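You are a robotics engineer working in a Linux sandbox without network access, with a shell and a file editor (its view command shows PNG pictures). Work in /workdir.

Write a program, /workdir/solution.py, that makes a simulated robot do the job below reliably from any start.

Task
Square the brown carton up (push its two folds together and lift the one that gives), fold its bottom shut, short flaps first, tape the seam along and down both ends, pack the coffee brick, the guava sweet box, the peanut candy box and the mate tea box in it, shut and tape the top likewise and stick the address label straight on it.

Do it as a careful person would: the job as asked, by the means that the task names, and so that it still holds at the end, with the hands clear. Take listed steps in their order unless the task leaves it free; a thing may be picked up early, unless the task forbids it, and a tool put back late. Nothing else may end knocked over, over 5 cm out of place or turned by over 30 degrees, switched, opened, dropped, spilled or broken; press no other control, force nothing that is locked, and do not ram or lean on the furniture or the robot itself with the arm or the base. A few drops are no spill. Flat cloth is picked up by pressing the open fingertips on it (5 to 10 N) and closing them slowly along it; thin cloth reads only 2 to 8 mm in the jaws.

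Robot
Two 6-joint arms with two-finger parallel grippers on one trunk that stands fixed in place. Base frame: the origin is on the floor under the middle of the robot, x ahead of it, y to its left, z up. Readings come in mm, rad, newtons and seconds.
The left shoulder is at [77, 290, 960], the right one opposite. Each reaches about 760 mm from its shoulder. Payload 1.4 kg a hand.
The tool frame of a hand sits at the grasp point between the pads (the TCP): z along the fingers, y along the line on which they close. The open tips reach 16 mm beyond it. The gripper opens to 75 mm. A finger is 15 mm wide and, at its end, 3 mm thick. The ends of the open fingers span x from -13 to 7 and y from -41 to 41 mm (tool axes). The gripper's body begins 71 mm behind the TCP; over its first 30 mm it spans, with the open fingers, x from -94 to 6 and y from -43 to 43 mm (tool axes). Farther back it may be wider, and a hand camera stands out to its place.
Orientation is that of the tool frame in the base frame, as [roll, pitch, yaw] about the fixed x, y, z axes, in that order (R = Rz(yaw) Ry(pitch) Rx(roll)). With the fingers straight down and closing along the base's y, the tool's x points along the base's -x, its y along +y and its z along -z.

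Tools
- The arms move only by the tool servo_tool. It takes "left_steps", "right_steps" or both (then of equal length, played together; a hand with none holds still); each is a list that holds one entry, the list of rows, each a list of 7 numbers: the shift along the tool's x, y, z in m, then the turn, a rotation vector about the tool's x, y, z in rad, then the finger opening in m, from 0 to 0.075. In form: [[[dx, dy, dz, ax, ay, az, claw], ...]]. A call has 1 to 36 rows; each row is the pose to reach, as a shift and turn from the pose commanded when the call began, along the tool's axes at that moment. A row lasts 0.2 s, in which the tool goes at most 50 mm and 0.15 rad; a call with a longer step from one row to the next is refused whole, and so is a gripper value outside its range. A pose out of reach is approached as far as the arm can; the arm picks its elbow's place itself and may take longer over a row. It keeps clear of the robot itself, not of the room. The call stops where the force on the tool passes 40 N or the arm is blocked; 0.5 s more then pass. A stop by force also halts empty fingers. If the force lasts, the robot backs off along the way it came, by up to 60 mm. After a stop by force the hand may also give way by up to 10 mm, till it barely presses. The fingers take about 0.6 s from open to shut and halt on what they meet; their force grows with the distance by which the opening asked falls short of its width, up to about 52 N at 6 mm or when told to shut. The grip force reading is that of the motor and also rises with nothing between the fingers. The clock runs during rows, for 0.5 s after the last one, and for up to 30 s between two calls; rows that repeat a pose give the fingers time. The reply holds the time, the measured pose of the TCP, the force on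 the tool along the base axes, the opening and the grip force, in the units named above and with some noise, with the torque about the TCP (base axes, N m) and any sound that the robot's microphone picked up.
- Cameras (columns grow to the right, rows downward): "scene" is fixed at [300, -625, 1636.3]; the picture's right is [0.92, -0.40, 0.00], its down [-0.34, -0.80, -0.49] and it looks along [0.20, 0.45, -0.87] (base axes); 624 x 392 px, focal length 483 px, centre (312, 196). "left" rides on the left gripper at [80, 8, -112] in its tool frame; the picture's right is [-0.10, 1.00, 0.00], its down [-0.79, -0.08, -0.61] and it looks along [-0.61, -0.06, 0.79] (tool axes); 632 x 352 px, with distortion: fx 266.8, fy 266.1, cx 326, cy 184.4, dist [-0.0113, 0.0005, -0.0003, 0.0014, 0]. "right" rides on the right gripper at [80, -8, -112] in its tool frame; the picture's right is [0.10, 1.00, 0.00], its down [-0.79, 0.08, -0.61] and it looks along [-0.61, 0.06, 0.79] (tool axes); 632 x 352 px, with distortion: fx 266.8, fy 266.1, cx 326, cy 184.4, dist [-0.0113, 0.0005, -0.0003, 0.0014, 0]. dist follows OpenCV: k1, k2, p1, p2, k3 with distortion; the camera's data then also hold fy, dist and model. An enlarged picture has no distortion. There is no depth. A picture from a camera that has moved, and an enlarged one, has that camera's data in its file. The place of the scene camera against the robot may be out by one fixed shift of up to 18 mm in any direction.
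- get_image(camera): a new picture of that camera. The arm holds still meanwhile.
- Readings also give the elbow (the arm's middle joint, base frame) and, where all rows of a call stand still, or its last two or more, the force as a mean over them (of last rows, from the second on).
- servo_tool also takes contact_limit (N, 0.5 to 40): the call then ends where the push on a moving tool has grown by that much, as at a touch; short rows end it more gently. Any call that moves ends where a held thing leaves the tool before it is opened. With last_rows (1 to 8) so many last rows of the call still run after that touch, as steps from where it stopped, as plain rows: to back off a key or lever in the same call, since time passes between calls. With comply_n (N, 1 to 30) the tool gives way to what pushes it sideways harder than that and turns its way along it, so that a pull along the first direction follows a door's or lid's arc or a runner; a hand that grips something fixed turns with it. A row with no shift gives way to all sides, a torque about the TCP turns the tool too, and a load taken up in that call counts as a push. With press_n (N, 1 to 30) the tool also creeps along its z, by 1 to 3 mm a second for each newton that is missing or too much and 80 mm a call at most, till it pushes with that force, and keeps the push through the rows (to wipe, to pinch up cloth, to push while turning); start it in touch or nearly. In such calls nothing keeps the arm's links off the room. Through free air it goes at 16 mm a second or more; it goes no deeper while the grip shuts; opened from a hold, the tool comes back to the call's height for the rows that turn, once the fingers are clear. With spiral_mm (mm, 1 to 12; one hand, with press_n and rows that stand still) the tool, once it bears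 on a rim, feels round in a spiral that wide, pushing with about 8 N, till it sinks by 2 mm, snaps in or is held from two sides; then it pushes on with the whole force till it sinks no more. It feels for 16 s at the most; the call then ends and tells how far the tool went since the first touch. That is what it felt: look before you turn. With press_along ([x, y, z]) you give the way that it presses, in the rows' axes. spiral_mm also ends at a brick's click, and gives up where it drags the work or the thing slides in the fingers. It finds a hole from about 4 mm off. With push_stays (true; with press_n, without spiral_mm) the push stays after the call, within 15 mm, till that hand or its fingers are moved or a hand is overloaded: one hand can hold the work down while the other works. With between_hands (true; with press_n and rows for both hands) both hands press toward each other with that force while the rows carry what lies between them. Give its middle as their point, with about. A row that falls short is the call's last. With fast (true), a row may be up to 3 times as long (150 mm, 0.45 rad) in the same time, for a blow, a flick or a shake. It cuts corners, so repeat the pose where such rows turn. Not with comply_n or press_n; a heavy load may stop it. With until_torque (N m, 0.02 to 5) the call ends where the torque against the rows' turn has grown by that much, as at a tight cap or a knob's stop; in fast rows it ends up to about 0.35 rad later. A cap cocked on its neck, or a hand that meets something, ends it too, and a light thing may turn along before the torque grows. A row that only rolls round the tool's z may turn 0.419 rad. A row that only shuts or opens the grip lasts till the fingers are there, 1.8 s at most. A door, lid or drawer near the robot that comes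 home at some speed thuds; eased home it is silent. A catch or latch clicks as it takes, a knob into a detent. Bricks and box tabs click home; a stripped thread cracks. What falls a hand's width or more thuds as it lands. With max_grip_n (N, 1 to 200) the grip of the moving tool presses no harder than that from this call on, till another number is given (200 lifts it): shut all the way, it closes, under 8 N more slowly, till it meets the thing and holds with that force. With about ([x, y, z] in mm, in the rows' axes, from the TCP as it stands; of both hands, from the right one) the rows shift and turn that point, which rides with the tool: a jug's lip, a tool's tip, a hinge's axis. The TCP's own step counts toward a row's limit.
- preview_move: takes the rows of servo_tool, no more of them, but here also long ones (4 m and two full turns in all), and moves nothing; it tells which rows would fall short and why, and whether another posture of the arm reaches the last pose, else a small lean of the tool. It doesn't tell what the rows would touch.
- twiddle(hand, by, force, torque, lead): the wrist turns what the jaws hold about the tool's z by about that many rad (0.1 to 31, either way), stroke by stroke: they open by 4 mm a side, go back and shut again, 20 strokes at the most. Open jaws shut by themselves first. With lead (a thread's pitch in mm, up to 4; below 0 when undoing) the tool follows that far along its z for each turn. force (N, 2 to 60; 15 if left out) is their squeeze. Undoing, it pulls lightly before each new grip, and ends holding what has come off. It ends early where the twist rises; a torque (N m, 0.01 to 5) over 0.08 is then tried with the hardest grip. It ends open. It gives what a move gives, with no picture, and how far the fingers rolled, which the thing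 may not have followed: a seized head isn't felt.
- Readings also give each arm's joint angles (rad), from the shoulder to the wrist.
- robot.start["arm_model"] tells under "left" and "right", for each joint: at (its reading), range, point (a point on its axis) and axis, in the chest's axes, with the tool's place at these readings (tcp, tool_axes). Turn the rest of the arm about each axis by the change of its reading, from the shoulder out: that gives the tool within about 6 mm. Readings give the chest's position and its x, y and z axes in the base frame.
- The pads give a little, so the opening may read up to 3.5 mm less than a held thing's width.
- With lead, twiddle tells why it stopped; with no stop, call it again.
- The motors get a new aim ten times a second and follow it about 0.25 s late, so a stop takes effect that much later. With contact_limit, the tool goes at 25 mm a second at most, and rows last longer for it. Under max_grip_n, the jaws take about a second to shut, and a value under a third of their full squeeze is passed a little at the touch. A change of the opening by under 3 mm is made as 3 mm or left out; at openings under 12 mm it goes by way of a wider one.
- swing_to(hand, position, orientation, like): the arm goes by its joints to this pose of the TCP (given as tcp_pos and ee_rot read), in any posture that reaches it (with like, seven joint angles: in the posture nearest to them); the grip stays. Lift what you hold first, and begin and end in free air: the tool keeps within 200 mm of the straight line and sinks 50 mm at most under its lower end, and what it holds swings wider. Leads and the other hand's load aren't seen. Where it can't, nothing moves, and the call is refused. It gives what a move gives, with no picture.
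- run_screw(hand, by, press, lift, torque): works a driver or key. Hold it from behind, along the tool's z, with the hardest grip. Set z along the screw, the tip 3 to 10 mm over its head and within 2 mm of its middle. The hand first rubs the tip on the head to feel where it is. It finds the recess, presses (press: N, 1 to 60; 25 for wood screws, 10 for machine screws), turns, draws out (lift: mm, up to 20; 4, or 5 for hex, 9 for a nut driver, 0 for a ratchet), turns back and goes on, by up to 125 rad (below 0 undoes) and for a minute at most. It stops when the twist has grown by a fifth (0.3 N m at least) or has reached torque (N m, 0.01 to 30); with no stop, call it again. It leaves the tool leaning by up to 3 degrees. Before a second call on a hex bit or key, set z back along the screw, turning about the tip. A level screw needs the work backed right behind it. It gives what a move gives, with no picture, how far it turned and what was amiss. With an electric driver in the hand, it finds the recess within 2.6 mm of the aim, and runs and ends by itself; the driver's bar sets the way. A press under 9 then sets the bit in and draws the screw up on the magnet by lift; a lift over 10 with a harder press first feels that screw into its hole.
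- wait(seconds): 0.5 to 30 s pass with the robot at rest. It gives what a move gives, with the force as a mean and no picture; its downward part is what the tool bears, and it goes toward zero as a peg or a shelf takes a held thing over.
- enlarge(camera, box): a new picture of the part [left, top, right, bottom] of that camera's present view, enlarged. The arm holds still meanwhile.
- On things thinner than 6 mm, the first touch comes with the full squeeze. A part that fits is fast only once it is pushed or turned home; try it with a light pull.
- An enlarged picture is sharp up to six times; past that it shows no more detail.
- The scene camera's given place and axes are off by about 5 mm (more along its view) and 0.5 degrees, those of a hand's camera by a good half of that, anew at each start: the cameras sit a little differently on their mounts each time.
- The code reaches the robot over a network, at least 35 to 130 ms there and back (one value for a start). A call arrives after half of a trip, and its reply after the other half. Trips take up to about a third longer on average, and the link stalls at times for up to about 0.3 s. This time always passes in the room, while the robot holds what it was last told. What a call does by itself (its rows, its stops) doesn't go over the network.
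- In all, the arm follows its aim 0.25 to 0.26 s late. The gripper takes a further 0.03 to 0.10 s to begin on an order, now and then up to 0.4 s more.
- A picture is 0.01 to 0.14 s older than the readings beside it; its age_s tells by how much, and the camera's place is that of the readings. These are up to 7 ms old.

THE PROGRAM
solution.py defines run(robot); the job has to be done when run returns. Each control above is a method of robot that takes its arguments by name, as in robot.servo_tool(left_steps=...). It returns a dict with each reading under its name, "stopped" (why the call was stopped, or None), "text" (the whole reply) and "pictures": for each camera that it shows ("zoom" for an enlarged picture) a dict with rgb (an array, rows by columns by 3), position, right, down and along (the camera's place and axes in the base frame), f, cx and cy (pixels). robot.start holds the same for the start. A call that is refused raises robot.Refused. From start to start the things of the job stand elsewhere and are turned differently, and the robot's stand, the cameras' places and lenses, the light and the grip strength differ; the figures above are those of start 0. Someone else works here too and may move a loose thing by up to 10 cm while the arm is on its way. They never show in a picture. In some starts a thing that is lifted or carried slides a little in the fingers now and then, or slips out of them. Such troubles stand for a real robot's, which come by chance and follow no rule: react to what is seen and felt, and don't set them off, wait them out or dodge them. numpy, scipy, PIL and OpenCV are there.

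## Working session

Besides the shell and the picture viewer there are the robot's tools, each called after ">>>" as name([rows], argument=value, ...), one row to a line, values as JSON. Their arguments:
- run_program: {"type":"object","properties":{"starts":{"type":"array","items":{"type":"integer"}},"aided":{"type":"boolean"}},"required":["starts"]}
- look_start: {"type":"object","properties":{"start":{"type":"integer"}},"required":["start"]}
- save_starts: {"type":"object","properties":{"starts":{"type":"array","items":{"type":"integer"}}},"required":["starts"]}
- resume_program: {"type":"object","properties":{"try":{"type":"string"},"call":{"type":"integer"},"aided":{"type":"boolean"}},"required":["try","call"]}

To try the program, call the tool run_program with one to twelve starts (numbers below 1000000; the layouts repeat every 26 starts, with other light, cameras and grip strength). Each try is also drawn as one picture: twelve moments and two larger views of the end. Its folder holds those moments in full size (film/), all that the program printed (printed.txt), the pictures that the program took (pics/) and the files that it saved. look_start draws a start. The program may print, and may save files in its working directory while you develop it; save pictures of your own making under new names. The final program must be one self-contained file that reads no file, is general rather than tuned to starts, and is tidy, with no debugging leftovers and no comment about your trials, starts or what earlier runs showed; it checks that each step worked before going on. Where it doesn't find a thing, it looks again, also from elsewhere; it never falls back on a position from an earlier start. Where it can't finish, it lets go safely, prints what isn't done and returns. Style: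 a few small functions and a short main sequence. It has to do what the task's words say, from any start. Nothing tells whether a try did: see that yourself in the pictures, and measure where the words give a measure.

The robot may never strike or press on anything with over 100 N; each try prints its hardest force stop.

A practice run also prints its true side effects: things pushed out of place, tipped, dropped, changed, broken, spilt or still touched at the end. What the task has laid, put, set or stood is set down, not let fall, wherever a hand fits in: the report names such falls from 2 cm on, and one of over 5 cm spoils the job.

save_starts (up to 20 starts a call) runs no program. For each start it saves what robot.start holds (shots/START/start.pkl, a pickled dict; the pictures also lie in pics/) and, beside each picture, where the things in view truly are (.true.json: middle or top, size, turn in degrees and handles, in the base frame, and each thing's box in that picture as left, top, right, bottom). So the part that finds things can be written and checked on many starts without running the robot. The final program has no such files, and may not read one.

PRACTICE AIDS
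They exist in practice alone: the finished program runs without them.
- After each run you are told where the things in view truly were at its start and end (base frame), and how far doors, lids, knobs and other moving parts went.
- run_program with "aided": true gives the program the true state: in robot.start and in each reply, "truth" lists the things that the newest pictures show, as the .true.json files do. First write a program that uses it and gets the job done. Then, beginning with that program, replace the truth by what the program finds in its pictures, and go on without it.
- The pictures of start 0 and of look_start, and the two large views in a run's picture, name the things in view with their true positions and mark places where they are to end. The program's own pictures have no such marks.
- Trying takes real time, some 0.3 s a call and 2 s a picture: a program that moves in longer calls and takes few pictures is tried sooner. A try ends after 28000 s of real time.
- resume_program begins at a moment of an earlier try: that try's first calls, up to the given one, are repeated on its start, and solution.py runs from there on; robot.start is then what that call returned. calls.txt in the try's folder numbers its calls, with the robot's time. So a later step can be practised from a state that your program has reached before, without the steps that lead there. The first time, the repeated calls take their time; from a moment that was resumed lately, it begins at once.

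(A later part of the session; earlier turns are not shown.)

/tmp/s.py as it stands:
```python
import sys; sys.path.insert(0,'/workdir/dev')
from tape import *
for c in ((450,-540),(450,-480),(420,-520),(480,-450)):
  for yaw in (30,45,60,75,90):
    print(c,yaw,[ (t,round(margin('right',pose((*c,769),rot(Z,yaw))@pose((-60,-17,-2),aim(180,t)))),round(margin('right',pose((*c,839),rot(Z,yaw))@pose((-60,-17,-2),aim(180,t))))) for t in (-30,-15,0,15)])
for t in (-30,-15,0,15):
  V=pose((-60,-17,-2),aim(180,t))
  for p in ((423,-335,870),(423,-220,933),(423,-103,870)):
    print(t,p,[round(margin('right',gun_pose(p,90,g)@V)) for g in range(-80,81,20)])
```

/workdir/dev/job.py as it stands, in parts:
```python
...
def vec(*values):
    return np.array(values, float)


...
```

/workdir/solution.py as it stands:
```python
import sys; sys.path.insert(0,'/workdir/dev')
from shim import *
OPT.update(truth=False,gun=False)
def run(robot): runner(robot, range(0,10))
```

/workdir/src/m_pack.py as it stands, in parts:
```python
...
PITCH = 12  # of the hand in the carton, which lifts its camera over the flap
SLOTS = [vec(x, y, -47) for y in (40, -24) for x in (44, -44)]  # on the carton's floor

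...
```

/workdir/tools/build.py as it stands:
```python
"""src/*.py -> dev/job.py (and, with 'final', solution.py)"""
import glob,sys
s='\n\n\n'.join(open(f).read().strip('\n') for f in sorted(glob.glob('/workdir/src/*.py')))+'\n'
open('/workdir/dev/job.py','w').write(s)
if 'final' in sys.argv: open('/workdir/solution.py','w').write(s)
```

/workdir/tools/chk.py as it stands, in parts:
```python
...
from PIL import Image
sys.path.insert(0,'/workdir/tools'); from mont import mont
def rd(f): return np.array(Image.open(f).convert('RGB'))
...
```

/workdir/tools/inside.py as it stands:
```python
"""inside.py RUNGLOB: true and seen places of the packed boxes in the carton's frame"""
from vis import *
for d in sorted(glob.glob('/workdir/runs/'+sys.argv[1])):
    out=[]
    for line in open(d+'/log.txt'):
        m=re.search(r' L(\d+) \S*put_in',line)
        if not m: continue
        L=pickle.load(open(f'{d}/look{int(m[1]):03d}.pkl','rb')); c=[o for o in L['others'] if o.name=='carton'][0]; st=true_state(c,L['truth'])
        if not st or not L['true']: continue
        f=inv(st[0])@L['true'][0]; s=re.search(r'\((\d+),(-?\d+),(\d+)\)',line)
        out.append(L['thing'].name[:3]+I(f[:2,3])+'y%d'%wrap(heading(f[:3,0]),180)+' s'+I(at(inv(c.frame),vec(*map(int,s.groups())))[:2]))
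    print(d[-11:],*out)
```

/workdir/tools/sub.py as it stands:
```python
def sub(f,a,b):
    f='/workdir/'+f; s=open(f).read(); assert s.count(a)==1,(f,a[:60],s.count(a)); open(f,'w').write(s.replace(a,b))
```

```bash
cd /workdir && for s in 83 94 88; do grep -E "put_in:19(69|70|72|78|79)" runs/120_start$s/trace.txt | sed -n 11,20p | cut -c1-190; echo; done
```

```text
423 t949 put_in:1969 |r (406,-217,980) e(-3,-2,2) F(2,1,-1) w46   *peanut (406,-236,964) y-88 t0
424 t952 put_in:1970 |r (397,-239,810) e(-1,-1,0) F(-1,0,0) w46   *carton (419,-215,792) y-85 t0 n-1 r0 f-0 l0 c92 *peanut (400,-256,795) y-85 t0
425 t954 put_in:1972 |r (408,-234,768) e(9,4,3) F(-2,0,5) w46   *peanut (413,-252,754) y-86 t0
426 t955 put_in:1978 |r (409,-234,767) e(11,5,2) F(-1,-1,3) w56   *peanut (413,-256,749) y-86 t0
427 t958 put_in:1979 |r (408,-216,979) e(-1,0,0) F(0,0,-1) w56  
447 t1007 put_in:1969 |r (405,-201,989) e(-1,1,1) F(-2,0,-2) w49   *mate (403,-190,965) y95 t0
448 t1009 put_in:1970 |r (391,-181,821) e(-1,0,2) F(0,0,0) w49   *mate (391,-169,797) y95 t0
449 t1012 put_in:1972 |r (392,-182,776) e(1,-1,1) F(-1,0,1) w49   *mate (393,-169,751) y95 t0
450 t1013 put_in:1978 |r (393,-182,774) e(2,-1,0) F(1,0,3) w59   *mate (394,-169,747) y95 t0
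451 t1016 put_in:1979 |r (405,-202,988) e(0,0,0) F(0,0,-2) w59  

439 t985 put_in:1969 |r (395,-223,983) e(-2,-2,0) F(2,1,0) w46   *peanut (394,-238,966) y-91 t0
440 t988 put_in:1970 |r (385,-242,814) e(-1,1,-1) F(0,1,0) w46   *carton (406,-213,792) y-86 t0 n-1 r0 f-0 l0 c90 *peanut (387,-257,798) y-88 t0
441 t990 put_in:1972 |r (394,-238,771) e(8,5,1) F(-1,0,2) w46   *peanut (397,-253,755) y-89 t0
442 t991 put_in:1978 |r (395,-238,770) e(9,5,0) F(-2,0,3) w55   *peanut (398,-258,748) y-89 t0
443 t994 put_in:1979 |r (396,-221,983) e(-1,-1,1) F(0,0,0) w56  
496 t1101 put_in:1969 |r (387,-210,985) e(-4,2,2) F(2,0,0) w49   *mate (386,-189,967) y-88 t0
497 t1104 put_in:1970 |r (377,-190,816) e(-1,1,1) F(0,0,0) w49   *mate (378,-168,799) y-89 t0
498 t1106 put_in:1972 |r (379,-190,770) e(0,1,0) F(1,0,1) w49   *mate (381,-167,753) y-88 t0
499 t1107 put_in:1978 |r (380,-192,768) e(2,-1,-2) F(-2,0,1) w59   *mate (381,-165,747) y-89 t0
500 t1110 put_in:1979 |r (391,-214,983) e(0,-1,0) F(0,1,-1) w59  

379 t865 put_in:1969 |r (410,-220,982) e(-4,0,2) F(-1,-1,-2) w45   *peanut (409,-234,962) y-89 t0
380 t868 put_in:1970 |r (399,-242,813) e(-3,1,1) F(0,0,0) w45   *peanut (400,-253,792) y-88 t0
382 t871 put_in:1972 |r (404,-244,767) e(3,-1,0) F(-3,0,4) w45   *peanut (406,-255,748) y-88 t0
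383 t872 put_in:1978 |r (405,-243,765) e(3,0,-2) F(-1,0,2) w55  
384 t875 put_in:1979 |r (417,-223,980) e(4,-2,0) F(0,0,-1) w55  
400 t914 put_in:1969 |r (405,-203,985) e(-3,3,1) F(2,0,0) w49   *mate (403,-188,967) y94 t0
401 t916 put_in:1970 |r (395,-182,815) e(0,2,-1) F(0,-1,0) w49   *mate (395,-168,797) y93 t0
402 t919 put_in:1972 |r (394,-183,772) e(-1,1,1) F(0,-2,9) w49   *mate (395,-169,755) y93 t0
403 t920 put_in:1978 |r (395,-184,769) e(0,0,-2) F(1,-1,4) w59   *carton (420,-214,792) y-87 t0 n-1 r-0 f-1 l-2 c93 *mate (393,-166,747) y92 t0
404 t923 put_in:1979 |r (409,-205,985) e(1,1,1) F(0,1,-1) w59  
```

```bash
cd /workdir && cat > /tmp/p.py <<'E'
import sys; sys.path.insert(0,'/workdir/tools')
from sub import sub
sub('src/m_pack.py','''SLOTS = [vec(x, y, -47) for y in (40, -24) for x in (44, -44)]''','''SLOTS = [vec(x, y, -47) for x, y in ((44, 40), (-44, 40), (44, -24), (-44, -28))]''')
E
python3 /tmp/p.py && python3 tools/build.py && cat src/j_square.py
```

```text
# ---------------------------------------------------------------- squaring the carton up

LOWER_TIP, UPPER_TIP = vec(0, -4.5, 16), vec(0, 8, 16)  # of the right hand, opened by 9 mm, at the fold


def ground(carton, frame=None):
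    """The frame on the table under the middle of the lying carton's lowest wall, x to the right."""
    frame = carton.frame if frame is None else frame
    return flat(*(frame @ carton.hinge("near") @ pose(-50.5 * Z))[:2, 3], TABLE, heading(frame[:3, 0]))


def at_left_fold(base, x=-103, z=0):
    return base @ tip_at((x, -28, z), aim(0, 27, -90))


def at_right_fold(base, angle, out=0, up=0):
    """The right hand with its upper fingertip on the fold that rises."""
    spot = vec(100 + out, -28, 4 + up) + rot(Y, -max(angle, 2)) @ (150 * X)
    return base @ tip_at(spot, aim(160, np.interp(angle, (15, 60), (37, 25)), 90), UPPER_TIP)


def place_to_square(job):
    """Where the flat carton lies in reach of both hands, with room for the left one beside the tray."""
    (front, edge), (x, y) = nearest_corner(job, "tray"), job.carton.frame[:2, 3]
    left_fold = min(edge - 64, nearest_corner(job, "feeder")[1] - 25, max(y + 175, -120))
    x = max(min(x, 460 if left_fold > -140 else 430, nearest_corner(job, "label")[0] - 80), front + 50, 390)
    return job.carton.placed(x, left_fold - 175, -90, 90)


def gun_aside(job, busy, grips):
    """Sees to it that the gun lies clear of busy points, where it can be taken by these grips; near its own place."""
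    busy, outline = cKDTree(np.vstack([job.clutter, *busy])), skin(job.gun.solids, 15)

    def ease(place):
        room = min(room_at_gun(job, place, grip, 60) for grip in grips)
        return min(room, gap(at(place, outline), busy) / 2 - 2) if room > 0 else room

    right_gun(job)
    if ease(job.gun.frame) < 5:
        x = job.gun_home[0, 3]
        places = [flat(x + dx, y, TABLE, yaw) for dx, y, yaw in product(range(-80, 21, 20), range(-510, -720, -15), range(-15, 61, 15))]
        places.sort(key=lambda place: abs(heading(place[:3, 0]) - 45) * 5 + apart(place, job.gun_home)[0])
        move_gun(job, best(places, ease, 12))


def gun_at_hand(job):
    """The gun lies ready for taping, with room round the carton."""
    gun_aside(job, [skin([drum(*job.carton.frame[:2, 3], 245, (TABLE, TABLE + 20))])], [AHEAD, REVERSED])


def drag(job, place):
    """Presses the carton flat with open fingertips, and draws it toward a place; to and fro if it has to turn."""
    carton, obstacles = job.carton, job.obstacles(*SIDE, job.carton)
    seen, high = carton.frame, 2 * (carton.frame[2, 3] - TABLE)
    start = ground(carton) @ pose((75, 0, 6), rot(X, 90))
    end = blend(start, place, min(1, 60 / max(apart(start, place)[1], 1)))
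    grips = [tip_at((x, 5, z), rot(X, -90) @ aim(toward)) for x, z in ((0, 0), (0, 50), (60, 50), (-60, 50)) for toward in range(0, 360, 45)]
    hand, grip = best(list(product(("right", "left"), grips)),
                      lambda how: job.ease(how[0], [start @ how[1], end @ how[1]], obstacles, 75, 14), 14)
    job.travel(hand, job.raised(hand, start @ grip, high + 30), 75)
    if not job.glance(carton, [hand]) or apart(seen, carton.frame)[0] > 15:
        raise Missed("the carton is no longer where it was", carton)
    job.go(hand, [pose(8 * Z) @ start @ grip, loaded(hand, start @ grip, -6 * Z)], speed=50)
    grip = inv(start) @ job.read(hand)
    distance, angle = apart(start, end)
    strokes = int(max(0, angle - distance / 5) / 6 + 0.6)
    way = [start] + [pose(20 * (-1) ** k * X) @ blend(start, end, k / (strokes + 1)) for k in range(1, strokes + 1)] + [end]
    job.go(hand, [loaded(hand, frame @ grip, 3 * unit((b @ grip - a @ grip)[:3, 3]) - 5 * Z)
                  for a, b in zip(way, way[1:]) for frame in (a, b)], speed=70, spin=25)
    lag = (at(end @ grip, TIP) - at(job.read(hand), TIP)) * (1, 1, 0)
    job.go(hand, pose(lag) @ job.goal[hand], speed=40)
    job.go(hand, [job.read(hand), job.raised(hand, job.read(hand), high + 30)], speed=70)
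    carton.frame = end @ inv(start) @ seen


def meet_folds(job, base, angle):
    """Brings the fingertips to the folds. A flat carton's hinge is felt from the table. Gives the shifted base."""
    job.travel("left", at_left_fold(base, -115, 25), 0)
    job.travel("right", at_right_fold(base, angle, 20, 18), 9)
    for hand in SIDE:
        job.settle(hand)
    sink = -3 if angle < 3.5 else 3
    for x, out in ((-114, 16), (-94, 0)):
        job.move({"left": at_left_fold(base, x), "right": at_right_fold(base, angle, out, sink)}, speed=30)
    along, left = base[:3, 0], job.read("left")
    job.move({"left": loaded("left", left, 10 * along - 4 * Z),
              "right": loaded("right", pose(max(0, -sink) * Z) @ job.read("right"), -10 * along, UPPER_TIP)}, speed=30)
    off = (at(job.read("right"), UPPER_TIP) - at(at_right_fold(base, angle), UPPER_TIP)) @ along
    return pose(off * along) @ base, left


def open_up(job):
    """Pushes the folds together and lifts the right one, then folds on past square, as the creases spring back."""
    carton = job.carton
    first = carton.angles["corner"]
    base, left = meet_folds(job, ground(carton), first)
    along = base[:3, 0]

    def push_to(angle, force):
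        tool = at_right_fold(base, angle)
        return loaded("right", tool, base[:3, :3] @ force, UPPER_TIP)

    for angle in [angle for angle in (6, 10, 15, 25, 40, 55, 70, 80, 90) if angle > first]:
        force, way = min(24, 200 / angle + 4), unit(200 * X + rot(Y, -angle) @ (150 * X))
        job.move({"left": loaded("left", left, force * along - 4 * Z),
                  "right": push_to(angle, -force * way - np.interp(angle, (40, 70), (0, 3)) * Z)}, speed=50)
        if angle > 20 and norm(at(job.read("right"), UPPER_TIP) - at(at_right_fold(base, angle), UPPER_TIP)) > 22:
            raise Missed("the fold didn't give")
    clear = min(nearest_corner(job, name)[1] for name in ("tray", "feeder")) - 95
    aside = pose(max(0, base[1, 3] + 100 - clear) * along)
    base, left, due = aside @ base, job.raised("left", aside @ left, 8), at(aside @ job.read("left"), TIP)
    job.move({"left": loaded("left", left, 5 * along), "right": push_to(90, vec(-3, 0, -3))}, speed=40)
    base = pose((at(job.read("left"), TIP) - due) @ along * along) @ base
    job.go("right", push_to(90, vec(-2.5, 0, -13)), speed=40)
    job.go("left", [job.raised("left", pose(-12 * along) @ left, 60), job.raised("left", pose(-40 * along) @ left, 110)])
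    carton.angles["corner"] = 138
    carton.frame = base @ carton.placed(75 * np.cos(np.radians(138)), 0, 0, 90, -TABLE)
    job.park("left")
    job.go("right", [push_to(angle, rot(Y, -angle) @ X * np.interp(angle, (95, 120), (-13, -6.5)) - 2.5 * X)
                     for angle in (100, 110, 120, 130, 140)], speed=50, hold=2)
    job.go("right", [push_to(angle, rot(Y, -angle) @ (-4 * X)) for angle in range(140, 95, -10)], speed=70)
    job.shift("right", 40 * Z + 30 * along, speed=60)
    carton.angles["corner"] = 85
    carton.frame = base @ carton.placed(6, 0, 0, 90, -TABLE)


def folds_in_reach(job):
    base, obstacles = ground(job.carton), job.obstacles(*SIDE, job.carton)
    return min(job.ease("left", [at_left_fold(base, -115, z) for z in (0, 25)], obstacles, 0),
               job.ease("right", [at_right_fold(base, *how) for how in ((0, 20), (45, 0), (90, 0))], obstacles, 10)) > 4


def square_up(job):
    carton, place = job.carton, place_to_square(job)
    base = ground(carton, place)

    def act():
        if near_to(ground(carton), base, 12, 5) or near_to(ground(carton), base, 25, 9) and folds_in_reach(job):
            open_up(job)
        else:
            drag(job, place)

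    hand = [job.body("right", at_right_fold(base, 0, out, -3), 10) for out in (0, 18)]
    gun_aside(job, hand + [skin(carton.parts(frame)) for frame in (place, carton.frame)], [AHEAD])
    persist(job, carton, lambda: carton.angles["corner"] > 76, act, tries=14)
```

>>> run_program(starts=[97,98,99,100,101,102,103], aided=true)

```text
start 97: the program ran to its end; ended at 1380 s after 620 calls; force stops 0; side effects: none; picture: runs/121_start97/film.png
truly, at the start (base frame, mm): brown carton middle [415.0, -149.0, 742.0], turned -76.0 degrees; coffee brick middle [449.0, 49.0, 764.0], turned 91.0 degrees; brown carton inside top [372.0, -160.0, 818.0], turned -76.0 degrees; guava sweet box middle [451.0, 149.0, 761.0], turned 86.0 degrees; peanut candy box middle [363.0, 51.0, 763.0], turned 88.0 degrees; mate tea box middle [365.0, 151.0, 764.0], turned 92.0 degrees; address label middle [574.0, 87.0, 815.0], turned -86.0 degrees; pantry tray middle [407.0, 100.0, 746.0], turned 89.0 degrees; brown carton left bottom flap middle [327.0, -145.0, 748.0], turned to 0.0 degrees (shut 90.0, open 0.0); brown carton front bottom flap middle [329.0, -171.0, 742.0], turned to 0.0 degrees (shut 90.0, open 0.0); brown carton left wall middle [409.0, -124.0, 748.0], turned to 2.0 degrees (shut 90.0, open 0.0); brown carton back bottom flap middle [366.0, -316.0, 751.0], turned to 0.0 degrees (shut 90.0, open 0.0); brown carton left top flap middle [491.0, -103.0, 748.0], turned to 0.0 degrees (shut 90.0, open 0.0); brown carton front top flap middle [501.0, -127.0, 742.0], turned to 0.0 degrees (shut 90.0, open 0.0); brown carton back wall middle [452.0, -294.0, 751.0], turned to 178.0 degrees (shut 90.0, open 0.0); label feeder middle [606.0, 90.0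, 777.0], turned -86.0 degrees
truly, at the end (base frame, mm): brown carton middle [484.0, -167.0, 792.0], turned -49.0 degrees; address label middle [410.0, -238.0, 845.0], turned -140.0 degrees; brown carton back top flap middle [398.0, -243.0, 843.0], turned to 90.3 degrees (shut 90.0, open 0.0); brown carton right top flap middle [469.0, -265.0, 839.0], turned to 89.9 degrees (shut 90.0, open 0.0); brown carton back wall middle [369.0, -268.0, 792.0], turned to 90.1 degrees (shut 90.0, open 0.0); brown carton front top flap middle [456.0, -192.0, 843.0], turned to 90.2 degrees (shut 90.0, open 0.0); brown carton left top flap middle [385.0, -170.0, 839.0], turned to 89.9 degrees (shut 90.0, open 0.0); brown carton right wall middle [494.0, -294.0, 792.0], turned to 89.9 degrees (shut 90.0, open 0.0); brown carton left wall middle [359.0, -141.0, 792.0], turned to 89.9 degrees (shut 90.0, open 0.0); red tape gun middle [489.0, -542.0, 769.0], turned -8.0 degrees
truly, parts that move: brown carton left bottom flap turns from 90 (shut) to 0 (open) degrees: 0 at the start, 0 to 131.1 on the way, 89.8 at the end; brown carton front bottom flap turns from 90 (shut) to 0 (open) degrees: 0 at the start, -1.5 to 90.3 on the way, 90.2 at the end; brown carton left wall turns from 90 (shut) to 0 (open) degrees: 2 at the start, 2 to 135 on the way, 89.9 at the end; brown carton back bottom flap turns from 90 (shut) to 0 (open) degrees: 0 at the start, -11.8 to 90.3 on the way, 90 at the end; brown carton left top flap turns from 90 (shut) to 0 (open) degrees: 0 at the start, -1.1 to 110.4 on the way, 89.9 at the end; brown carton front top flap turns from 90 (shut) to 0 (open) degrees: 0 at the start, -13.8 to 90.3 on the way, 90.2 at the end; brown carton back wall turns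 from 90 (shut) to 0 (open) degrees: 178 at the start, 45 to 178 on the way, 90.1 at the end; brown carton back top flap turns from 90 (shut) to 0 (open) degrees: 0 at the start, -3 to 90.3 on the way, 90.3 at the end
Once more, as the mate tea box is no longer where it was.

start 98: the program ran to its end; ended at 1376 s after 627 calls; force stops 0; side effects: none; picture: runs/121_start98/film.png
truly, at the start (base frame, mm): brown carton middle [459.0, -157.0, 742.0], turned -88.0 degrees; coffee brick middle [355.0, 13.0, 764.0], turned 12.0 degrees; brown carton inside top [415.0, -159.0, 818.0], turned -88.0 degrees; guava sweet box middle [454.0, 30.0, 761.0], turned 7.0 degrees; peanut candy box middle [341.0, 98.0, 763.0], turned 9.0 degrees; mate tea box middle [439.0, 115.0, 764.0], turned 13.0 degrees; address label middle [574.0, 86.0, 815.0], turned -79.0 degrees; pantry tray middle [397.0, 64.0, 746.0], turned 10.0 degrees; brown carton left bottom flap middle [374.0, -135.0, 748.0], turned to 0.0 degrees (shut 90.0, open 0.0); brown carton front bottom flap middle [370.0, -160.0, 742.0], turned to 0.0 degrees (shut 90.0, open 0.0); brown carton left wall middle [458.0, -132.0, 748.0], turned to 2.0 degrees (shut 90.0, open 0.0); brown carton back bottom flap middle [375.0, -310.0, 751.0], turned to 0.0 degrees (shut 90.0, open 0.0); brown carton right bottom flap middle [380.0, -335.0, 744.0], turned to -0.0 degrees (shut 90.0, open 0.0); brown carton back wall middle [464.0, -307.0, 751.0], turned to 178.0 degrees (shut 90.0, open 0.0); brown carton left top flap middle [543.0, -129.0, 748.0], turned to 0.0 degrees (shut 90.0, open 0.0); label feeder middle [607.0, 92.0, 777.0], turned -79.0 degrees
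truly, at the end (base frame, mm): brown carton middle [481.0, -159.0, 792.0], turned -49.0 degrees; address label middle [403.0, -234.0, 845.0], turned -138.0 degrees; brown carton back top flap middle [395.0, -237.0, 843.0], turned to 90.3 degrees (shut 90.0, open 0.0); brown carton right top flap middle [466.0, -258.0, 839.0], turned to 89.9 degrees (shut 90.0, open 0.0); brown carton back wall middle [366.0, -262.0, 792.0], turned to 90.5 degrees (shut 90.0, open 0.0); brown carton front top flap middle [452.0, -185.0, 843.0], turned to 90.2 degrees (shut 90.0, open 0.0); brown carton left top flap middle [382.0, -163.0, 839.0], turned to 89.9 degrees (shut 90.0, open 0.0); brown carton right wall middle [491.0, -287.0, 792.0], turned to 89.5 degrees (shut 90.0, open 0.0); brown carton left wall middle [356.0, -134.0, 792.0], turned to 89.5 degrees (shut 90.0, open 0.0); red tape gun middle [503.0, -540.0, 769.0], turned 11.0 degrees; pantry tray middle [397.0, 64.0, 746.0], turned 10.0 degrees
truly, parts that move: brown carton left bottom flap turns from 90 (shut) to 0 (open) degrees: 0 at the start, 0 to 128.3 on the way, 89.7 at the end; brown carton front bottom flap turns from 90 (shut) to 0 (open) degrees: 0 at the start, -1.8 to 90.3 on the way, 90 at the end; brown carton left wall turns from 90 (shut) to 0 (open) degrees: 2 at the start, 2 to 135 on the way, 89.5 at the end; brown carton back bottom flap turns from 90 (shut) to 0 (open) degrees: 0 at the start, -12.4 to 90.3 on the way, 90 at the end; brown carton right bottom flap turns from 90 (shut) to 0 (open) degrees: -0 at the start, -0.4 to 129.1 on the way, 89.8 at the end; brown carton back wall turns from 90 (shut) to 0 (open) degrees: 178 at the start, 45 to 178 on the way, 90.5 at the end; brown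 carton left top flap turns from 90 (shut) to 0 (open) degrees: 0 at the start, -1.3 to 113.8 on the way, 89.9 at the end; brown carton right wall turns from 90 (shut) to 0 (open) degrees: 2 at the start, 2 to 135 on the way, 89.5 at the end
Once more, as the mate tea box came down on something.

start 99: the program ran to its end; ended at 1375 s after 623 calls; force stops 0; side effects: none; picture: runs/121_start99/film.png
truly, at the start (base frame, mm): brown carton middle [464.0, -249.0, 742.0], turned -74.0 degrees; coffee brick middle [372.0, 159.0, 764.0], turned -90.0 degrees; brown carton inside top [422.0, -261.0, 818.0], turned -74.0 degrees; guava sweet box middle [368.0, 59.0, 761.0], turned -95.0 degrees; peanut candy box middle [458.0, 155.0, 763.0], turned -93.0 degrees; mate tea box middle [454.0, 55.0, 764.0], turned -89.0 degrees; address label middle [574.0, 8.0, 815.0], turned -73.0 degrees; brown carton left bottom flap middle [376.0, -248.0, 748.0], turned to 0.0 degrees (shut 90.0, open 0.0); brown carton front bottom flap middle [379.0, -273.0, 742.0], turned to 0.0 degrees (shut 90.0, open 0.0); brown carton left wall middle [458.0, -225.0, 748.0], turned to 2.0 degrees (shut 90.0, open 0.0); brown carton left top flap middle [539.0, -202.0, 748.0], turned to 0.0 degrees (shut 90.0, open 0.0); brown carton front top flap middle [550.0, -225.0, 742.0], turned to 0.0 degrees (shut 90.0, open 0.0); brown carton back bottom flap middle [420.0, -418.0, 751.0], turned to 0.0 degrees (shut 90.0, open 0.0); brown carton back wall middle [505.0, -393.0, 751.0], turned to 178.0 degrees (shut 90.0, open 0.0); pantry tray middle [413.0, 107.0, 746.0], turned -92.0 degrees; label feeder middle [605.0, 17.0, 777.0], turned -73.0 degrees
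truly, at the end (base frame, mm): brown carton middle [485.0, -165.0, 792.0], turned -48.0 degrees; address label middle [410.0, -234.0, 845.0], turned -140.0 degrees; brown carton back top flap middle [399.0, -243.0, 843.0], turned to 90.3 degrees (shut 90.0, open 0.0); brown carton right top flap middle [470.0, -264.0, 839.0], turned to 89.9 degrees (shut 90.0, open 0.0); brown carton back wall middle [370.0, -268.0, 792.0], turned to 90.5 degrees (shut 90.0, open 0.0); brown carton front top flap middle [456.0, -191.0, 843.0], turned to 90.2 degrees (shut 90.0, open 0.0); brown carton left top flap middle [386.0, -169.0, 839.0], turned to 89.9 degrees (shut 90.0, open 0.0); brown carton right wall middle [495.0, -293.0, 792.0], turned to 89.5 degrees (shut 90.0, open 0.0); brown carton left wall middle [360.0, -140.0, 792.0], turned to 89.5 degrees (shut 90.0, open 0.0); brown carton front bottom flap middle [456.0, -191.0, 742.0], turned to 90.0 degrees (shut 90.0, open 0.0); red tape gun middle [470.0, -603.0, 769.0], turned 2.0 degrees
truly, parts that move: brown carton left bottom flap turns from 90 (shut) to 0 (open) degrees: 0 at the start, -1.6 to 124.7 on the way, 89.7 at the end; brown carton front bottom flap turns from 90 (shut) to 0 (open) degrees: 0 at the start, -2.2 to 90.3 on the way, 90 at the end; brown carton left wall turns from 90 (shut) to 0 (open) degrees: 2 at the start, 2 to 135 on the way, 89.5 at the end; brown carton left top flap turns from 90 (shut) to 0 (open) degrees: 0 at the start, -0.2 to 114 on the way, 89.9 at the end; brown carton front top flap turns from 90 (shut) to 0 (open) degrees: 0 at the start, -13.9 to 90.3 on the way, 90.2 at the end; brown carton back bottom flap turns from 90 (shut) to 0 (open) degrees: 0 at the start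, -12.3 to 90.3 on the way, 90 at the end; brown carton back wall turns from 90 (shut) to 0 (open) degrees: 178 at the start, 45 to 178 on the way, 90.5 at the end; brown carton back top flap turns from 90 (shut) to 0 (open) degrees: 0 at the start, -2.4 to 90.3 on the way, 90.3 at the end
Once more, as the guava sweet box came down on something.

start 100: the program ran to its end; ended at 1505 s after 712 calls; force stops 0; side effects: none; picture: runs/121_start100/film.png
truly, at the start (base frame, mm): brown carton middle [535.0, -241.0, 742.0], turned -89.0 degrees; coffee brick middle [412.0, -51.0, 764.0], turned 12.0 degrees; brown carton inside top [491.0, -242.0, 818.0], turned -89.0 degrees; guava sweet box middle [511.0, -34.0, 761.0], turned 7.0 degrees; peanut candy box middle [397.0, 34.0, 763.0], turned 9.0 degrees; mate tea box middle [496.0, 51.0, 764.0], turned 13.0 degrees; address label middle [615.0, -17.0, 815.0], turned -93.0 degrees; brown carton left bottom flap middle [450.0, -217.0, 748.0], turned to 0.0 degrees (shut 90.0, open 0.0); brown carton front bottom flap middle [446.0, -242.0, 742.0], turned to 0.0 degrees (shut 90.0, open 0.0); brown carton back bottom flap middle [449.0, -392.0, 751.0], turned to 0.0 degrees (shut 90.0, open 0.0); brown carton left wall middle [535.0, -216.0, 748.0], turned to 2.0 degrees (shut 90.0, open 0.0); brown carton back wall middle [538.0, -391.0, 751.0], turned to 178.0 degrees (shut 90.0, open 0.0); brown carton left top flap middle [620.0, -214.0, 748.0], turned to 0.0 degrees (shut 90.0, open 0.0); brown carton front top flap middle [624.0, -239.0, 742.0], turned to 0.0 degrees (shut 90.0, open 0.0); pantry tray middle [454.0, 0.0, 746.0], turned 10.0 degrees; brown carton back top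 flap middle [627.0, -389.0, 751.0], turned to 0.0 degrees (shut 90.0, open 0.0)
truly, at the end (base frame, mm): brown carton middle [480.0, -207.0, 792.0], turned -51.0 degrees; address label middle [395.0, -278.0, 845.0], turned -142.0 degrees; brown carton back top flap middle [391.0, -281.0, 843.0], turned to 90.2 degrees (shut 90.0, open 0.0); brown carton back wall middle [361.0, -305.0, 792.0], turned to 90.3 degrees (shut 90.0, open 0.0); brown carton right top flap middle [461.0, -305.0, 839.0], turned to 89.9 degrees (shut 90.0, open 0.0); brown carton left top flap middle [380.0, -207.0, 839.0], turned to 89.9 degrees (shut 90.0, open 0.0); brown carton front top flap middle [450.0, -231.0, 843.0], turned to 90.2 degrees (shut 90.0, open 0.0); brown carton right wall middle [485.0, -335.0, 792.0], turned to 89.7 degrees (shut 90.0, open 0.0); brown carton left wall middle [356.0, -178.0, 792.0], turned to 89.7 degrees (shut 90.0, open 0.0); red tape gun middle [528.0, -616.0, 769.0], turned 1.0 degrees; pantry tray middle [454.0, 0.0, 746.0], turned 10.0 degrees
truly, parts that move: brown carton left bottom flap turns from 90 (shut) to 0 (open) degrees: 0 at the start, -0.2 to 127.3 on the way, 89.7 at the end; brown carton front bottom flap turns from 90 (shut) to 0 (open) degrees: 0 at the start, -1.5 to 90.3 on the way, 90 at the end; brown carton back bottom flap turns from 90 (shut) to 0 (open) degrees: 0 at the start, -12.3 to 90.3 on the way, 90 at the end; brown carton left wall turns from 90 (shut) to 0 (open) degrees: 2 at the start, 2 to 135 on the way, 89.7 at the end; brown carton back wall turns from 90 (shut) to 0 (open) degrees: 178 at the start, 45 to 178 on the way, 90.3 at the end; brown carton left top flap turns from 90 (shut) to 0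 (open) degrees: 0 at the start, 0 to 112.2 on the way, 89.9 at the end; brown carton front top flap turns from 90 (shut) to 0 (open) degrees: 0 at the start, -12.1 to 90.3 on the way, 90.2 at the end; brown carton back top flap turns from 90 (shut) to 0 (open) degrees: 0 at the start, -3 to 90.3 on the way, 90.2 at the end

start 101: the program ran to its end; ended at 1316 s after 592 calls; force stops 0; side effects: none; picture: runs/121_start101/film.png
truly, at the start (base frame, mm): brown carton middle [523.0, -213.0, 742.0], turned -80.0 degrees; coffee brick middle [405.0, 68.0, 764.0], turned -85.0 degrees; brown carton inside top [479.0, -220.0, 818.0], turned -80.0 degrees; guava sweet box middle [411.0, -32.0, 761.0], turned -90.0 degrees; peanut candy box middle [491.0, 73.0, 763.0], turned -88.0 degrees; mate tea box middle [497.0, -27.0, 764.0], turned -84.0 degrees; address label middle [625.0, 72.0, 815.0], turned -100.0 degrees; brown carton left bottom flap middle [435.0, -202.0, 748.0], turned to 0.0 degrees (shut 90.0, open 0.0); brown carton front bottom flap middle [436.0, -228.0, 742.0], turned to 0.0 degrees (shut 90.0, open 0.0); brown carton left wall middle [519.0, -188.0, 748.0], turned to 2.0 degrees (shut 90.0, open 0.0); brown carton back bottom flap middle [461.0, -375.0, 751.0], turned to 0.0 degrees (shut 90.0, open 0.0); pantry tray middle [451.0, 21.0, 746.0], turned -87.0 degrees; brown carton back wall middle [548.0, -361.0, 751.0], turned to 178.0 degrees (shut 90.0, open 0.0); brown carton left top flap middle [603.0, -174.0, 748.0], turned to 0.0 degrees (shut 90.0, open 0.0); brown carton front top flap middle [611.0, -198.0, 742.0], turned to 0.0 degrees (shut 90.0, open 0.0); brown carton back top flap middle [636.0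, -346.0, 751.0], turned to 0.0 degrees (shut 90.0, open 0.0)
truly, at the end (base frame, mm): brown carton middle [484.0, -186.0, 792.0], turned -49.0 degrees; guava sweet box middle [437.0, -176.0, 764.0], turned 129.0 degrees; address label middle [405.0, -262.0, 845.0], turned -140.0 degrees; brown carton back top flap middle [397.0, -262.0, 843.0], turned to 90.2 degrees (shut 90.0, open 0.0); brown carton right top flap middle [468.0, -284.0, 839.0], turned to 89.9 degrees (shut 90.0, open 0.0); brown carton back wall middle [368.0, -287.0, 792.0], turned to 90.2 degrees (shut 90.0, open 0.0); brown carton front top flap middle [455.0, -211.0, 843.0], turned to 90.2 degrees (shut 90.0, open 0.0); brown carton left top flap middle [384.0, -188.0, 839.0], turned to 89.9 degrees (shut 90.0, open 0.0); brown carton right wall middle [493.0, -313.0, 792.0], turned to 89.8 degrees (shut 90.0, open 0.0); brown carton left wall middle [359.0, -160.0, 792.0], turned to 89.8 degrees (shut 90.0, open 0.0); red tape gun middle [530.0, -538.0, 769.0], turned -15.0 degrees; pantry tray middle [451.0, 21.0, 746.0], turned -87.0 degrees
truly, parts that move: brown carton left bottom flap turns from 90 (shut) to 0 (open) degrees: 0 at the start, 0 to 127 on the way, 89.7 at the end; brown carton front bottom flap turns from 90 (shut) to 0 (open) degrees: 0 at the start, -1.5 to 90.3 on the way, 90 at the end; brown carton left wall turns from 90 (shut) to 0 (open) degrees: 2 at the start, 2 to 135 on the way, 89.8 at the end; brown carton back bottom flap turns from 90 (shut) to 0 (open) degrees: 0 at the start, -12 to 90.3 on the way, 90 at the end; brown carton back wall turns from 90 (shut) to 0 (open) degrees: 178 at the start, 45 to 178 on the way, 90.2 at the end; brown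 carton left top flap turns from 90 (shut) to 0 (open) degrees: 0 at the start, 0 to 112.4 on the way, 89.9 at the end; brown carton front top flap turns from 90 (shut) to 0 (open) degrees: 0 at the start, -11.9 to 90.3 on the way, 90.2 at the end; brown carton back top flap turns from 90 (shut) to 0 (open) degrees: 0 at the start, -3.6 to 90.3 on the way, 90.2 at the end

start 102: the program ran to its end; ended at 1295 s after 606 calls; force stops 0; side effects: none; picture: runs/121_start102/film.png
truly, at the start (base frame, mm): brown carton middle [494.0, -153.0, 742.0], turned -81.0 degrees; coffee brick middle [435.0, 163.0, 764.0], turned -87.0 degrees; brown carton inside top [449.0, -160.0, 818.0], turned -81.0 degrees; guava sweet box middle [437.0, 63.0, 761.0], turned -92.0 degrees; peanut candy box middle [521.0, 164.0, 763.0], turned -90.0 degrees; mate tea box middle [523.0, 64.0, 764.0], turned -86.0 degrees; address label middle [624.0, 117.0, 815.0], turned -93.0 degrees; brown carton left bottom flap middle [406.0, -142.0, 748.0], turned to 0.0 degrees (shut 90.0, open 0.0); brown carton front bottom flap middle [406.0, -167.0, 742.0], turned to 0.0 degrees (shut 90.0, open 0.0); brown carton left wall middle [489.0, -128.0, 748.0], turned to 2.0 degrees (shut 90.0, open 0.0); brown carton back bottom flap middle [430.0, -315.0, 751.0], turned to 0.0 degrees (shut 90.0, open 0.0); brown carton right bottom flap middle [438.0, -339.0, 744.0], turned to -0.0 degrees (shut 90.0, open 0.0); brown carton back wall middle [518.0, -301.0, 751.0], turned to 178.0 degrees (shut 90.0, open 0.0); brown carton left top flap middle [573.0, -114.0, 748.0], turned to 0.0 degrees (shut 90.0, open 0.0); brown carton front top flap middle [581.0, -139.0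, 742.0], turned to 0.0 degrees (shut 90.0, open 0.0); brown carton right wall middle [522.0, -326.0, 744.0], turned to 2.0 degrees (shut 90.0, open 0.0)
truly, at the end (base frame, mm): brown carton middle [481.0, -162.0, 792.0], turned -48.0 degrees; address label middle [402.0, -244.0, 845.0], turned -139.0 degrees; brown carton back top flap middle [395.0, -239.0, 843.0], turned to 90.2 degrees (shut 90.0, open 0.0); brown carton right top flap middle [466.0, -261.0, 839.0], turned to 89.9 degrees (shut 90.0, open 0.0); brown carton back wall middle [367.0, -264.0, 792.0], turned to 90.2 degrees (shut 90.0, open 0.0); brown carton front top flap middle [453.0, -187.0, 843.0], turned to 90.2 degrees (shut 90.0, open 0.0); brown carton left top flap middle [382.0, -165.0, 839.0], turned to 89.9 degrees (shut 90.0, open 0.0); brown carton right wall middle [492.0, -289.0, 792.0], turned to 89.8 degrees (shut 90.0, open 0.0); brown carton left wall middle [356.0, -137.0, 792.0], turned to 89.8 degrees (shut 90.0, open 0.0); red tape gun middle [551.0, -471.0, 769.0], turned -4.0 degrees
truly, parts that move: brown carton left bottom flap turns from 90 (shut) to 0 (open) degrees: 0 at the start, 0 to 131.1 on the way, 89.7 at the end; brown carton front bottom flap turns from 90 (shut) to 0 (open) degrees: 0 at the start, -1.5 to 90.3 on the way, 90 at the end; brown carton left wall turns from 90 (shut) to 0 (open) degrees: 2 at the start, 2 to 135 on the way, 89.8 at the end; brown carton back bottom flap turns from 90 (shut) to 0 (open) degrees: 0 at the start, -11.2 to 90.3 on the way, 90 at the end; brown carton right bottom flap turns from 90 (shut) to 0 (open) degrees: -0 at the start, -0.1 to 130.8 on the way, 89.7 at the end; brown carton back wall turns from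 90 (shut) to 0 (open) degrees: 178 at the start, 45 to 178 on the way, 90.2 at the end; brown carton left top flap turns from 90 (shut) to 0 (open) degrees: 0 at the start, -1.5 to 110.9 on the way, 89.9 at the end; brown carton front top flap turns from 90 (shut) to 0 (open) degrees: 0 at the start, -18.9 to 90.3 on the way, 90.2 at the end

start 103: the program ran to its end; ended at 1372 s after 620 calls; force stops 0; side effects: none; picture: runs/121_start103/film.png
truly, at the start (base frame, mm): brown carton middle [443.0, -193.0, 742.0], turned -105.0 degrees; coffee brick middle [364.0, 108.0, 764.0], turned -83.0 degrees; brown carton inside top [400.0, -182.0, 818.0], turned -105.0 degrees; guava sweet box middle [373.0, 8.0, 761.0], turned -88.0 degrees; peanut candy box middle [450.0, 115.0, 763.0], turned -86.0 degrees; mate tea box middle [458.0, 15.0, 764.0], turned -82.0 degrees; address label middle [568.0, 34.0, 815.0], turned -109.0 degrees; brown carton left bottom flap middle [367.0, -148.0, 748.0], turned to 0.0 degrees (shut 90.0, open 0.0); brown carton front bottom flap middle [357.0, -171.0, 742.0], turned to 0.0 degrees (shut 90.0, open 0.0); pantry tray middle [411.0, 61.0, 746.0], turned -85.0 degrees; brown carton left wall middle [450.0, -169.0, 748.0], turned to 2.0 degrees (shut 90.0, open 0.0); brown carton back bottom flap middle [319.0, -316.0, 751.0], turned to 0.0 degrees (shut 90.0, open 0.0); brown carton back wall middle [405.0, -338.0, 751.0], turned to 178.0 degrees (shut 90.0, open 0.0); brown carton right bottom flap middle [317.0, -341.0, 744.0], turned to -0.0 degrees (shut 90.0, open 0.0); brown carton left top flap middle [532.0, -191.0, 748.0], turned to 0.0 degrees (shut 90.0, open 0.0); brown carton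 right wall middle [399.0, -363.0, 744.0], turned to 2.0 degrees (shut 90.0, open 0.0)
truly, at the end (base frame, mm): brown carton middle [483.0, -160.0, 792.0], turned -47.0 degrees; address label middle [406.0, -231.0, 845.0], turned -138.0 degrees; brown carton back top flap middle [399.0, -239.0, 843.0], turned to 90.3 degrees (shut 90.0, open 0.0); brown carton right top flap middle [470.0, -260.0, 839.0], turned to 90.0 degrees (shut 90.0, open 0.0); brown carton back wall middle [371.0, -265.0, 792.0], turned to 90.6 degrees (shut 90.0, open 0.0); brown carton left top flap middle [384.0, -166.0, 839.0], turned to 89.9 degrees (shut 90.0, open 0.0); brown carton front top flap middle [455.0, -186.0, 843.0], turned to 90.2 degrees (shut 90.0, open 0.0); brown carton right wall middle [496.0, -288.0, 792.0], turned to 89.4 degrees (shut 90.0, open 0.0); brown carton left wall middle [358.0, -138.0, 792.0], turned to 89.4 degrees (shut 90.0, open 0.0); red tape gun middle [493.0, -566.0, 769.0], turned -18.0 degrees; pantry tray middle [411.0, 61.0, 746.0], turned -85.0 degrees; label feeder middle [599.0, 24.0, 777.0], turned -109.0 degrees
truly, parts that move: brown carton left bottom flap turns from 90 (shut) to 0 (open) degrees: 0 at the start, -0.4 to 118.2 on the way, 89.7 at the end; brown carton front bottom flap turns from 90 (shut) to 0 (open) degrees: 0 at the start, -1.7 to 90.3 on the way, 90.2 at the end; brown carton left wall turns from 90 (shut) to 0 (open) degrees: 2 at the start, 2 to 135 on the way, 89.4 at the end; brown carton back bottom flap turns from 90 (shut) to 0 (open) degrees: 0 at the start, -12.3 to 90.3 on the way, 90.1 at the end; brown carton back wall turns from 90 (shut) to 0 (open) degrees: 178 at the start, 45 to 178 on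 the way, 90.6 at the end; brown carton right bottom flap turns from 90 (shut) to 0 (open) degrees: -0 at the start, -0 to 130.4 on the way, 89.7 at the end; brown carton left top flap turns from 90 (shut) to 0 (open) degrees: 0 at the start, -2.5 to 112.3 on the way, 89.9 at the end; brown carton right wall turns from 90 (shut) to 0 (open) degrees: 2 at the start, 2 to 135 on the way, 89.4 at the end
Once more, as the mate tea box came down on something.
```

```bash
cd /workdir; python3 tools/s.py 121 | cut -c1-330; cd tools; python3 inside.py '121_*'; cd ..; for s in 98 99 103; do grep -B3 "put_in:197[89]" runs/121_start$s/trace.txt | grep -B2 -A1 -E "e\(-?[0-9]+,-?[0-9]+,[1-9][0-9]\)" | cut -c1-190; done
```

```text
== 121_start100 |0@67 t.tap mg drag sq sq |1@121 up ff ff ff re ff ff |2@214 t.tap mg hold_shut t.tap tape tape |3@294 to up |4@325 
  L21@330 t.cof coffee (424,-49,744) y14 t0 e(12,2,0) q16  
  L22@333 t.cof coffee (426,-49,744) y13 t0 e(14,2,0) q17  put_in pack_next t.gua bn 
  L27@376 t.gua guava (450,-37,744) y-1 t0 e(13,2,0) q34  
  L28@379 t.gua guava (452,-38,744) y2 t0 e(15,1,0) q34  put_in pack_next 
  L31@401 t.pea peanut (409,37,744) y8 t0 e(12,3,0) q36  
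  L32@404 t.pea peanut (412,35,744) y9 t0 e(15,1,0) q33  put_in pack_next t.mat bn t.mat put_in pack_next |5@466 ff ff ff |6@510 hold_shut t.tap tape 
  L46@562 tape carton (418,-259,794) y-51 t0 n90 r86 f90 l87 c90 e(-2,1,2) n+38 f+38 q32  
  L47@569 hold_shut carton (413,-260,794) y-52 t0 n90 r86 f90 l87 c90 e(-7,-1,2) q35  t.tap tape tape 
  L51@611 hold_shut carton (413,-258,794) y-52 t0 n90 r86 f90 l87 c90 e(-7,1,2) q34  t.tap tape 
  L54@660 tape carton (419,-255,794) y-51 t0 n90 r2 f90 l87 c90 e(-1,-1,2) r-88 q38  |7@660 t.tap mg |8@677 t.lab stick_label stick_label lb |9@712 
 real 1963 s, sim 1505 s, 712 calls ;
== 121_start101 |0@67 t.tap mg drag sq sq |1@124 up ff ff re ff 
 # 198 fold_flaps>fold_long_flap:1596 the right forearm leant on something, up to 4 N ; ff ff |2@223 t.tap mg hold_shut t.tap tape tape |3@302 to up |4@332 t.cof 
 # 346 pack_next>put_in:1981 the right forearm leant on something, up to 4 N ; put_in pack_next t.gua put_in pack_next t.pea bn t.pea put_in pack_next t.mat put_in pack_next |5@437 ff ff ff |6@479 hold_shut t.tap tape tape |7@540 t.tap mg |8@557 
  L44@560 t.lab label (616,77,815) y-10 t0 e(-9,5,0) q47  stick_label stick_label lb |9@592 
 real 1704 s, sim 1316 s, 592 calls ;
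== 121_start102 |0@67 t.tap mg drag sq sq |1@120 up ff ff ff ff ff |2@203 t.tap mg hold_shut t.tap tape tape |3@278 to up |4@308 t.cof bn t.cof put_in pack_next t.gua 
 # 360 pack_next>put_in:1975 stopped in row 2 (right hand): the force on the tool changed by as much as was asked; the commanded pose now lies on the r ; put_in pack_next t.pea bn t.pea put_in pack_next t.mat bn t.mat put_in 
  L37@450 pack_next carton (438,-217,794) y-87 t0 n0 r0 f-12 l2 c90 e(-2,-7,2) q28  |5@450 ff ff ff |6@492 
  L41@500 hold_shut carton (421,-224,794) y-50 t0 n90 r86 f90 l87 c90 e(-3,-7,2) q38  t.tap tape tape |7@552 t.tap mg |8@571 
  L47@574 t.lab label (613,120,815) y-3 t0 e(-11,3,0) q40  stick_label stick_label lb |9@606 
 real 1644 s, sim 1294 s, 606 calls ;
== 121_start103 |0@67 t.tap mg drag sq sq |1@120 up ff ff ff re ff ff |2@213 t.tap mg hold_shut t.tap tape tape |3@288 to up |4@319 t.cof 
 # 334 pack_next>put_in:1981 the right forearm leant on something, up to 5 N ; 
 # 335 pack_next>put_in:1982 the right forearm leant on something, up to 5 N ; put_in pack_next t.gua put_in pack_next t.pea bn t.pea 
 # 397 pack_next>put_in:1975 the right forearm leant on something, up to 7 N ; 
 # 398 pack_next>put_in:1981 the right forearm leant on something, up to 11 N ; 
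 # 399 pack_next>put_in:1982 the right forearm leant on something, up to 8 N ; put_in pack_next t.mat 
 # 418 pack_next>put_in:1975 stopped in row 2 (right hand): the force on the tool changed by as much as was asked; the commanded pose now lies on the r ; <mate tea box came down on something.> R.mat p.car review review t.mat put_in pack_next |5@461 ff ff ff |6@505 hold_shut t.tap tape tape |7@565 t.tap mg |8@584 t.lab stick_labe
 real 1749 s, sim 1372 s, 620 calls ;
== 121_start97 |0@67 t.tap mg drag sq drag sq drag sq sq |1@145 up ff ff ff re ff ff |2@241 t.tap mg hold_shut t.tap tape 
  L22@316 tape carton (433,-212,866) y-49 t0 n90 r88 f90 l90 c89 e(-2,-4,0) y-3 q38  |3@316 to up |4@347 t.cof 
  L26@364 put_in coffee (456,-258,747) y-91 t0 e(-7,-4,0) q36  pack_next t.pea 
  L29@385 put_in peanut (455,-166,747) y-88 t0 e(-8,-3,0) q41  pack_next t.gua bn t.gua put_in pack_next t.mat <mate tea box is no longer where it was.> R.mat p.car review review t.mat put_in pack_next |5@465 ff ff ff |6@507 
  L47@515 hold_shut carton (423,-229,794) y-51 t0 n90 r87 f90 l87 c90 e(-4,-8,2) q36  t.tap tape tape |7@565 t.tap mg |8@585 
  L53@588 t.lab label (568,78,815) y5 t0 e(-6,-9,0) q40  stick_label 
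  L55@617 stick_label carton (423,-224,794) y-50 t0 n90 r87 f90 l87 c90 e(-3,-7,2) q37  lb |9@620 
 real 1714 s, sim 1380 s, 620 calls ;
== 121_start98 |0@67 t.tap mg drag sq sq |1@121 up ff ff re ff ff ff |2@221 t.tap mg hold_shut t.tap tape tape |3@298 to up |4@329 t.cof put_in pack_next t.gua put_in pack_next t.pea put_in pack_next t.mat bn t.mat 
 # 421 pack_next>put_in:1975 stopped in row 2 (right hand): the force on the tool changed by as much as was asked; the commanded pose now lies on the r ; <mate tea box came down on something.> R.mat p.car review review t.mat put_in pack_next |5@466 ff ff ff |6@508 hold_shut t.tap tape tape |7@572 t.tap mg |8@590 t.lab stick_labe
 real 1714 s, sim 1376 s, 627 calls ;
== 121_start99 |0@67 t.tap mg drag sq !open_up:1433 r-1 j4 !open_up:1433 r-2 j4 !open_up:1433 r-1 j4 sq |1@119 up ff ff ff ff ff |2@203 t.tap mg hold_shut t.tap tape tape |3@279 to up |4@310 t.cof 
  L21@331 bn coffee (337,-37,744) y2 t0 e(-2,3,4) y3 q28  t.cof put_in pack_next t.gua 
 # 365 pack_next>put_in:1975 stopped in row 2 (right hand): the force on the tool changed by as much as was asked; the commanded pose now lies on the r ; <guava sweet box came down on something.> R.gua p.car review review review review t.gua put_in pack_next t.pea bn t.pea put_in pack_next t.mat put_in pack_next |5@467 ff ff ff 
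 real 1746 s, sim 1375 s, 623 calls ;
21_start100 cof(40,40)y3 s(40,40) gua(-44,37)y-2 s(-41,41) pea(48,-20)y-4 s(46,-25) mat(-45,-22)y0 s(-43,-30)
21_start101 cof(42,35)y-2 s(45,34) gua(-43,37)y-2 s(-40,39) pea(39,-22)y0 s(41,-24) mat(-49,-20)y-1 s(-46,-23)
21_start102 cof(44,39)y1 s(43,38) gua(-46,41)y-3 s(-46,42) pea(43,-21)y0 s(39,-21) mat(-39,-23)y0 s(-40,-27)
21_start103 cof(44,34)y-3 s(47,35) gua(-44,35)y-1 s(-40,37) pea(30,-14)y1 s(34,-13) mat(-48,-22)y-1 s(-46,-26)
121_start97 cof(46,36)y-1 s(49,34) pea(-45,37)y-2 s(-45,34) gua(46,-21)y-1 s(46,-23) mat(-46,-23)y0 s(-44,-30)
121_start98 cof(42,39)y1 s(41,39) gua(-45,36)y0 s(-43,39) pea(44,-19)y-1 s(43,-17) mat(-45,-24)y1 s(-44,-26)
121_start99 cof(37,37)y1 s(40,38) gua(-46,35)y1 s(-44,37) pea(40,-20)y0 s(42,-24) mat(-49,-23)y-2 s(-47,-27)
```

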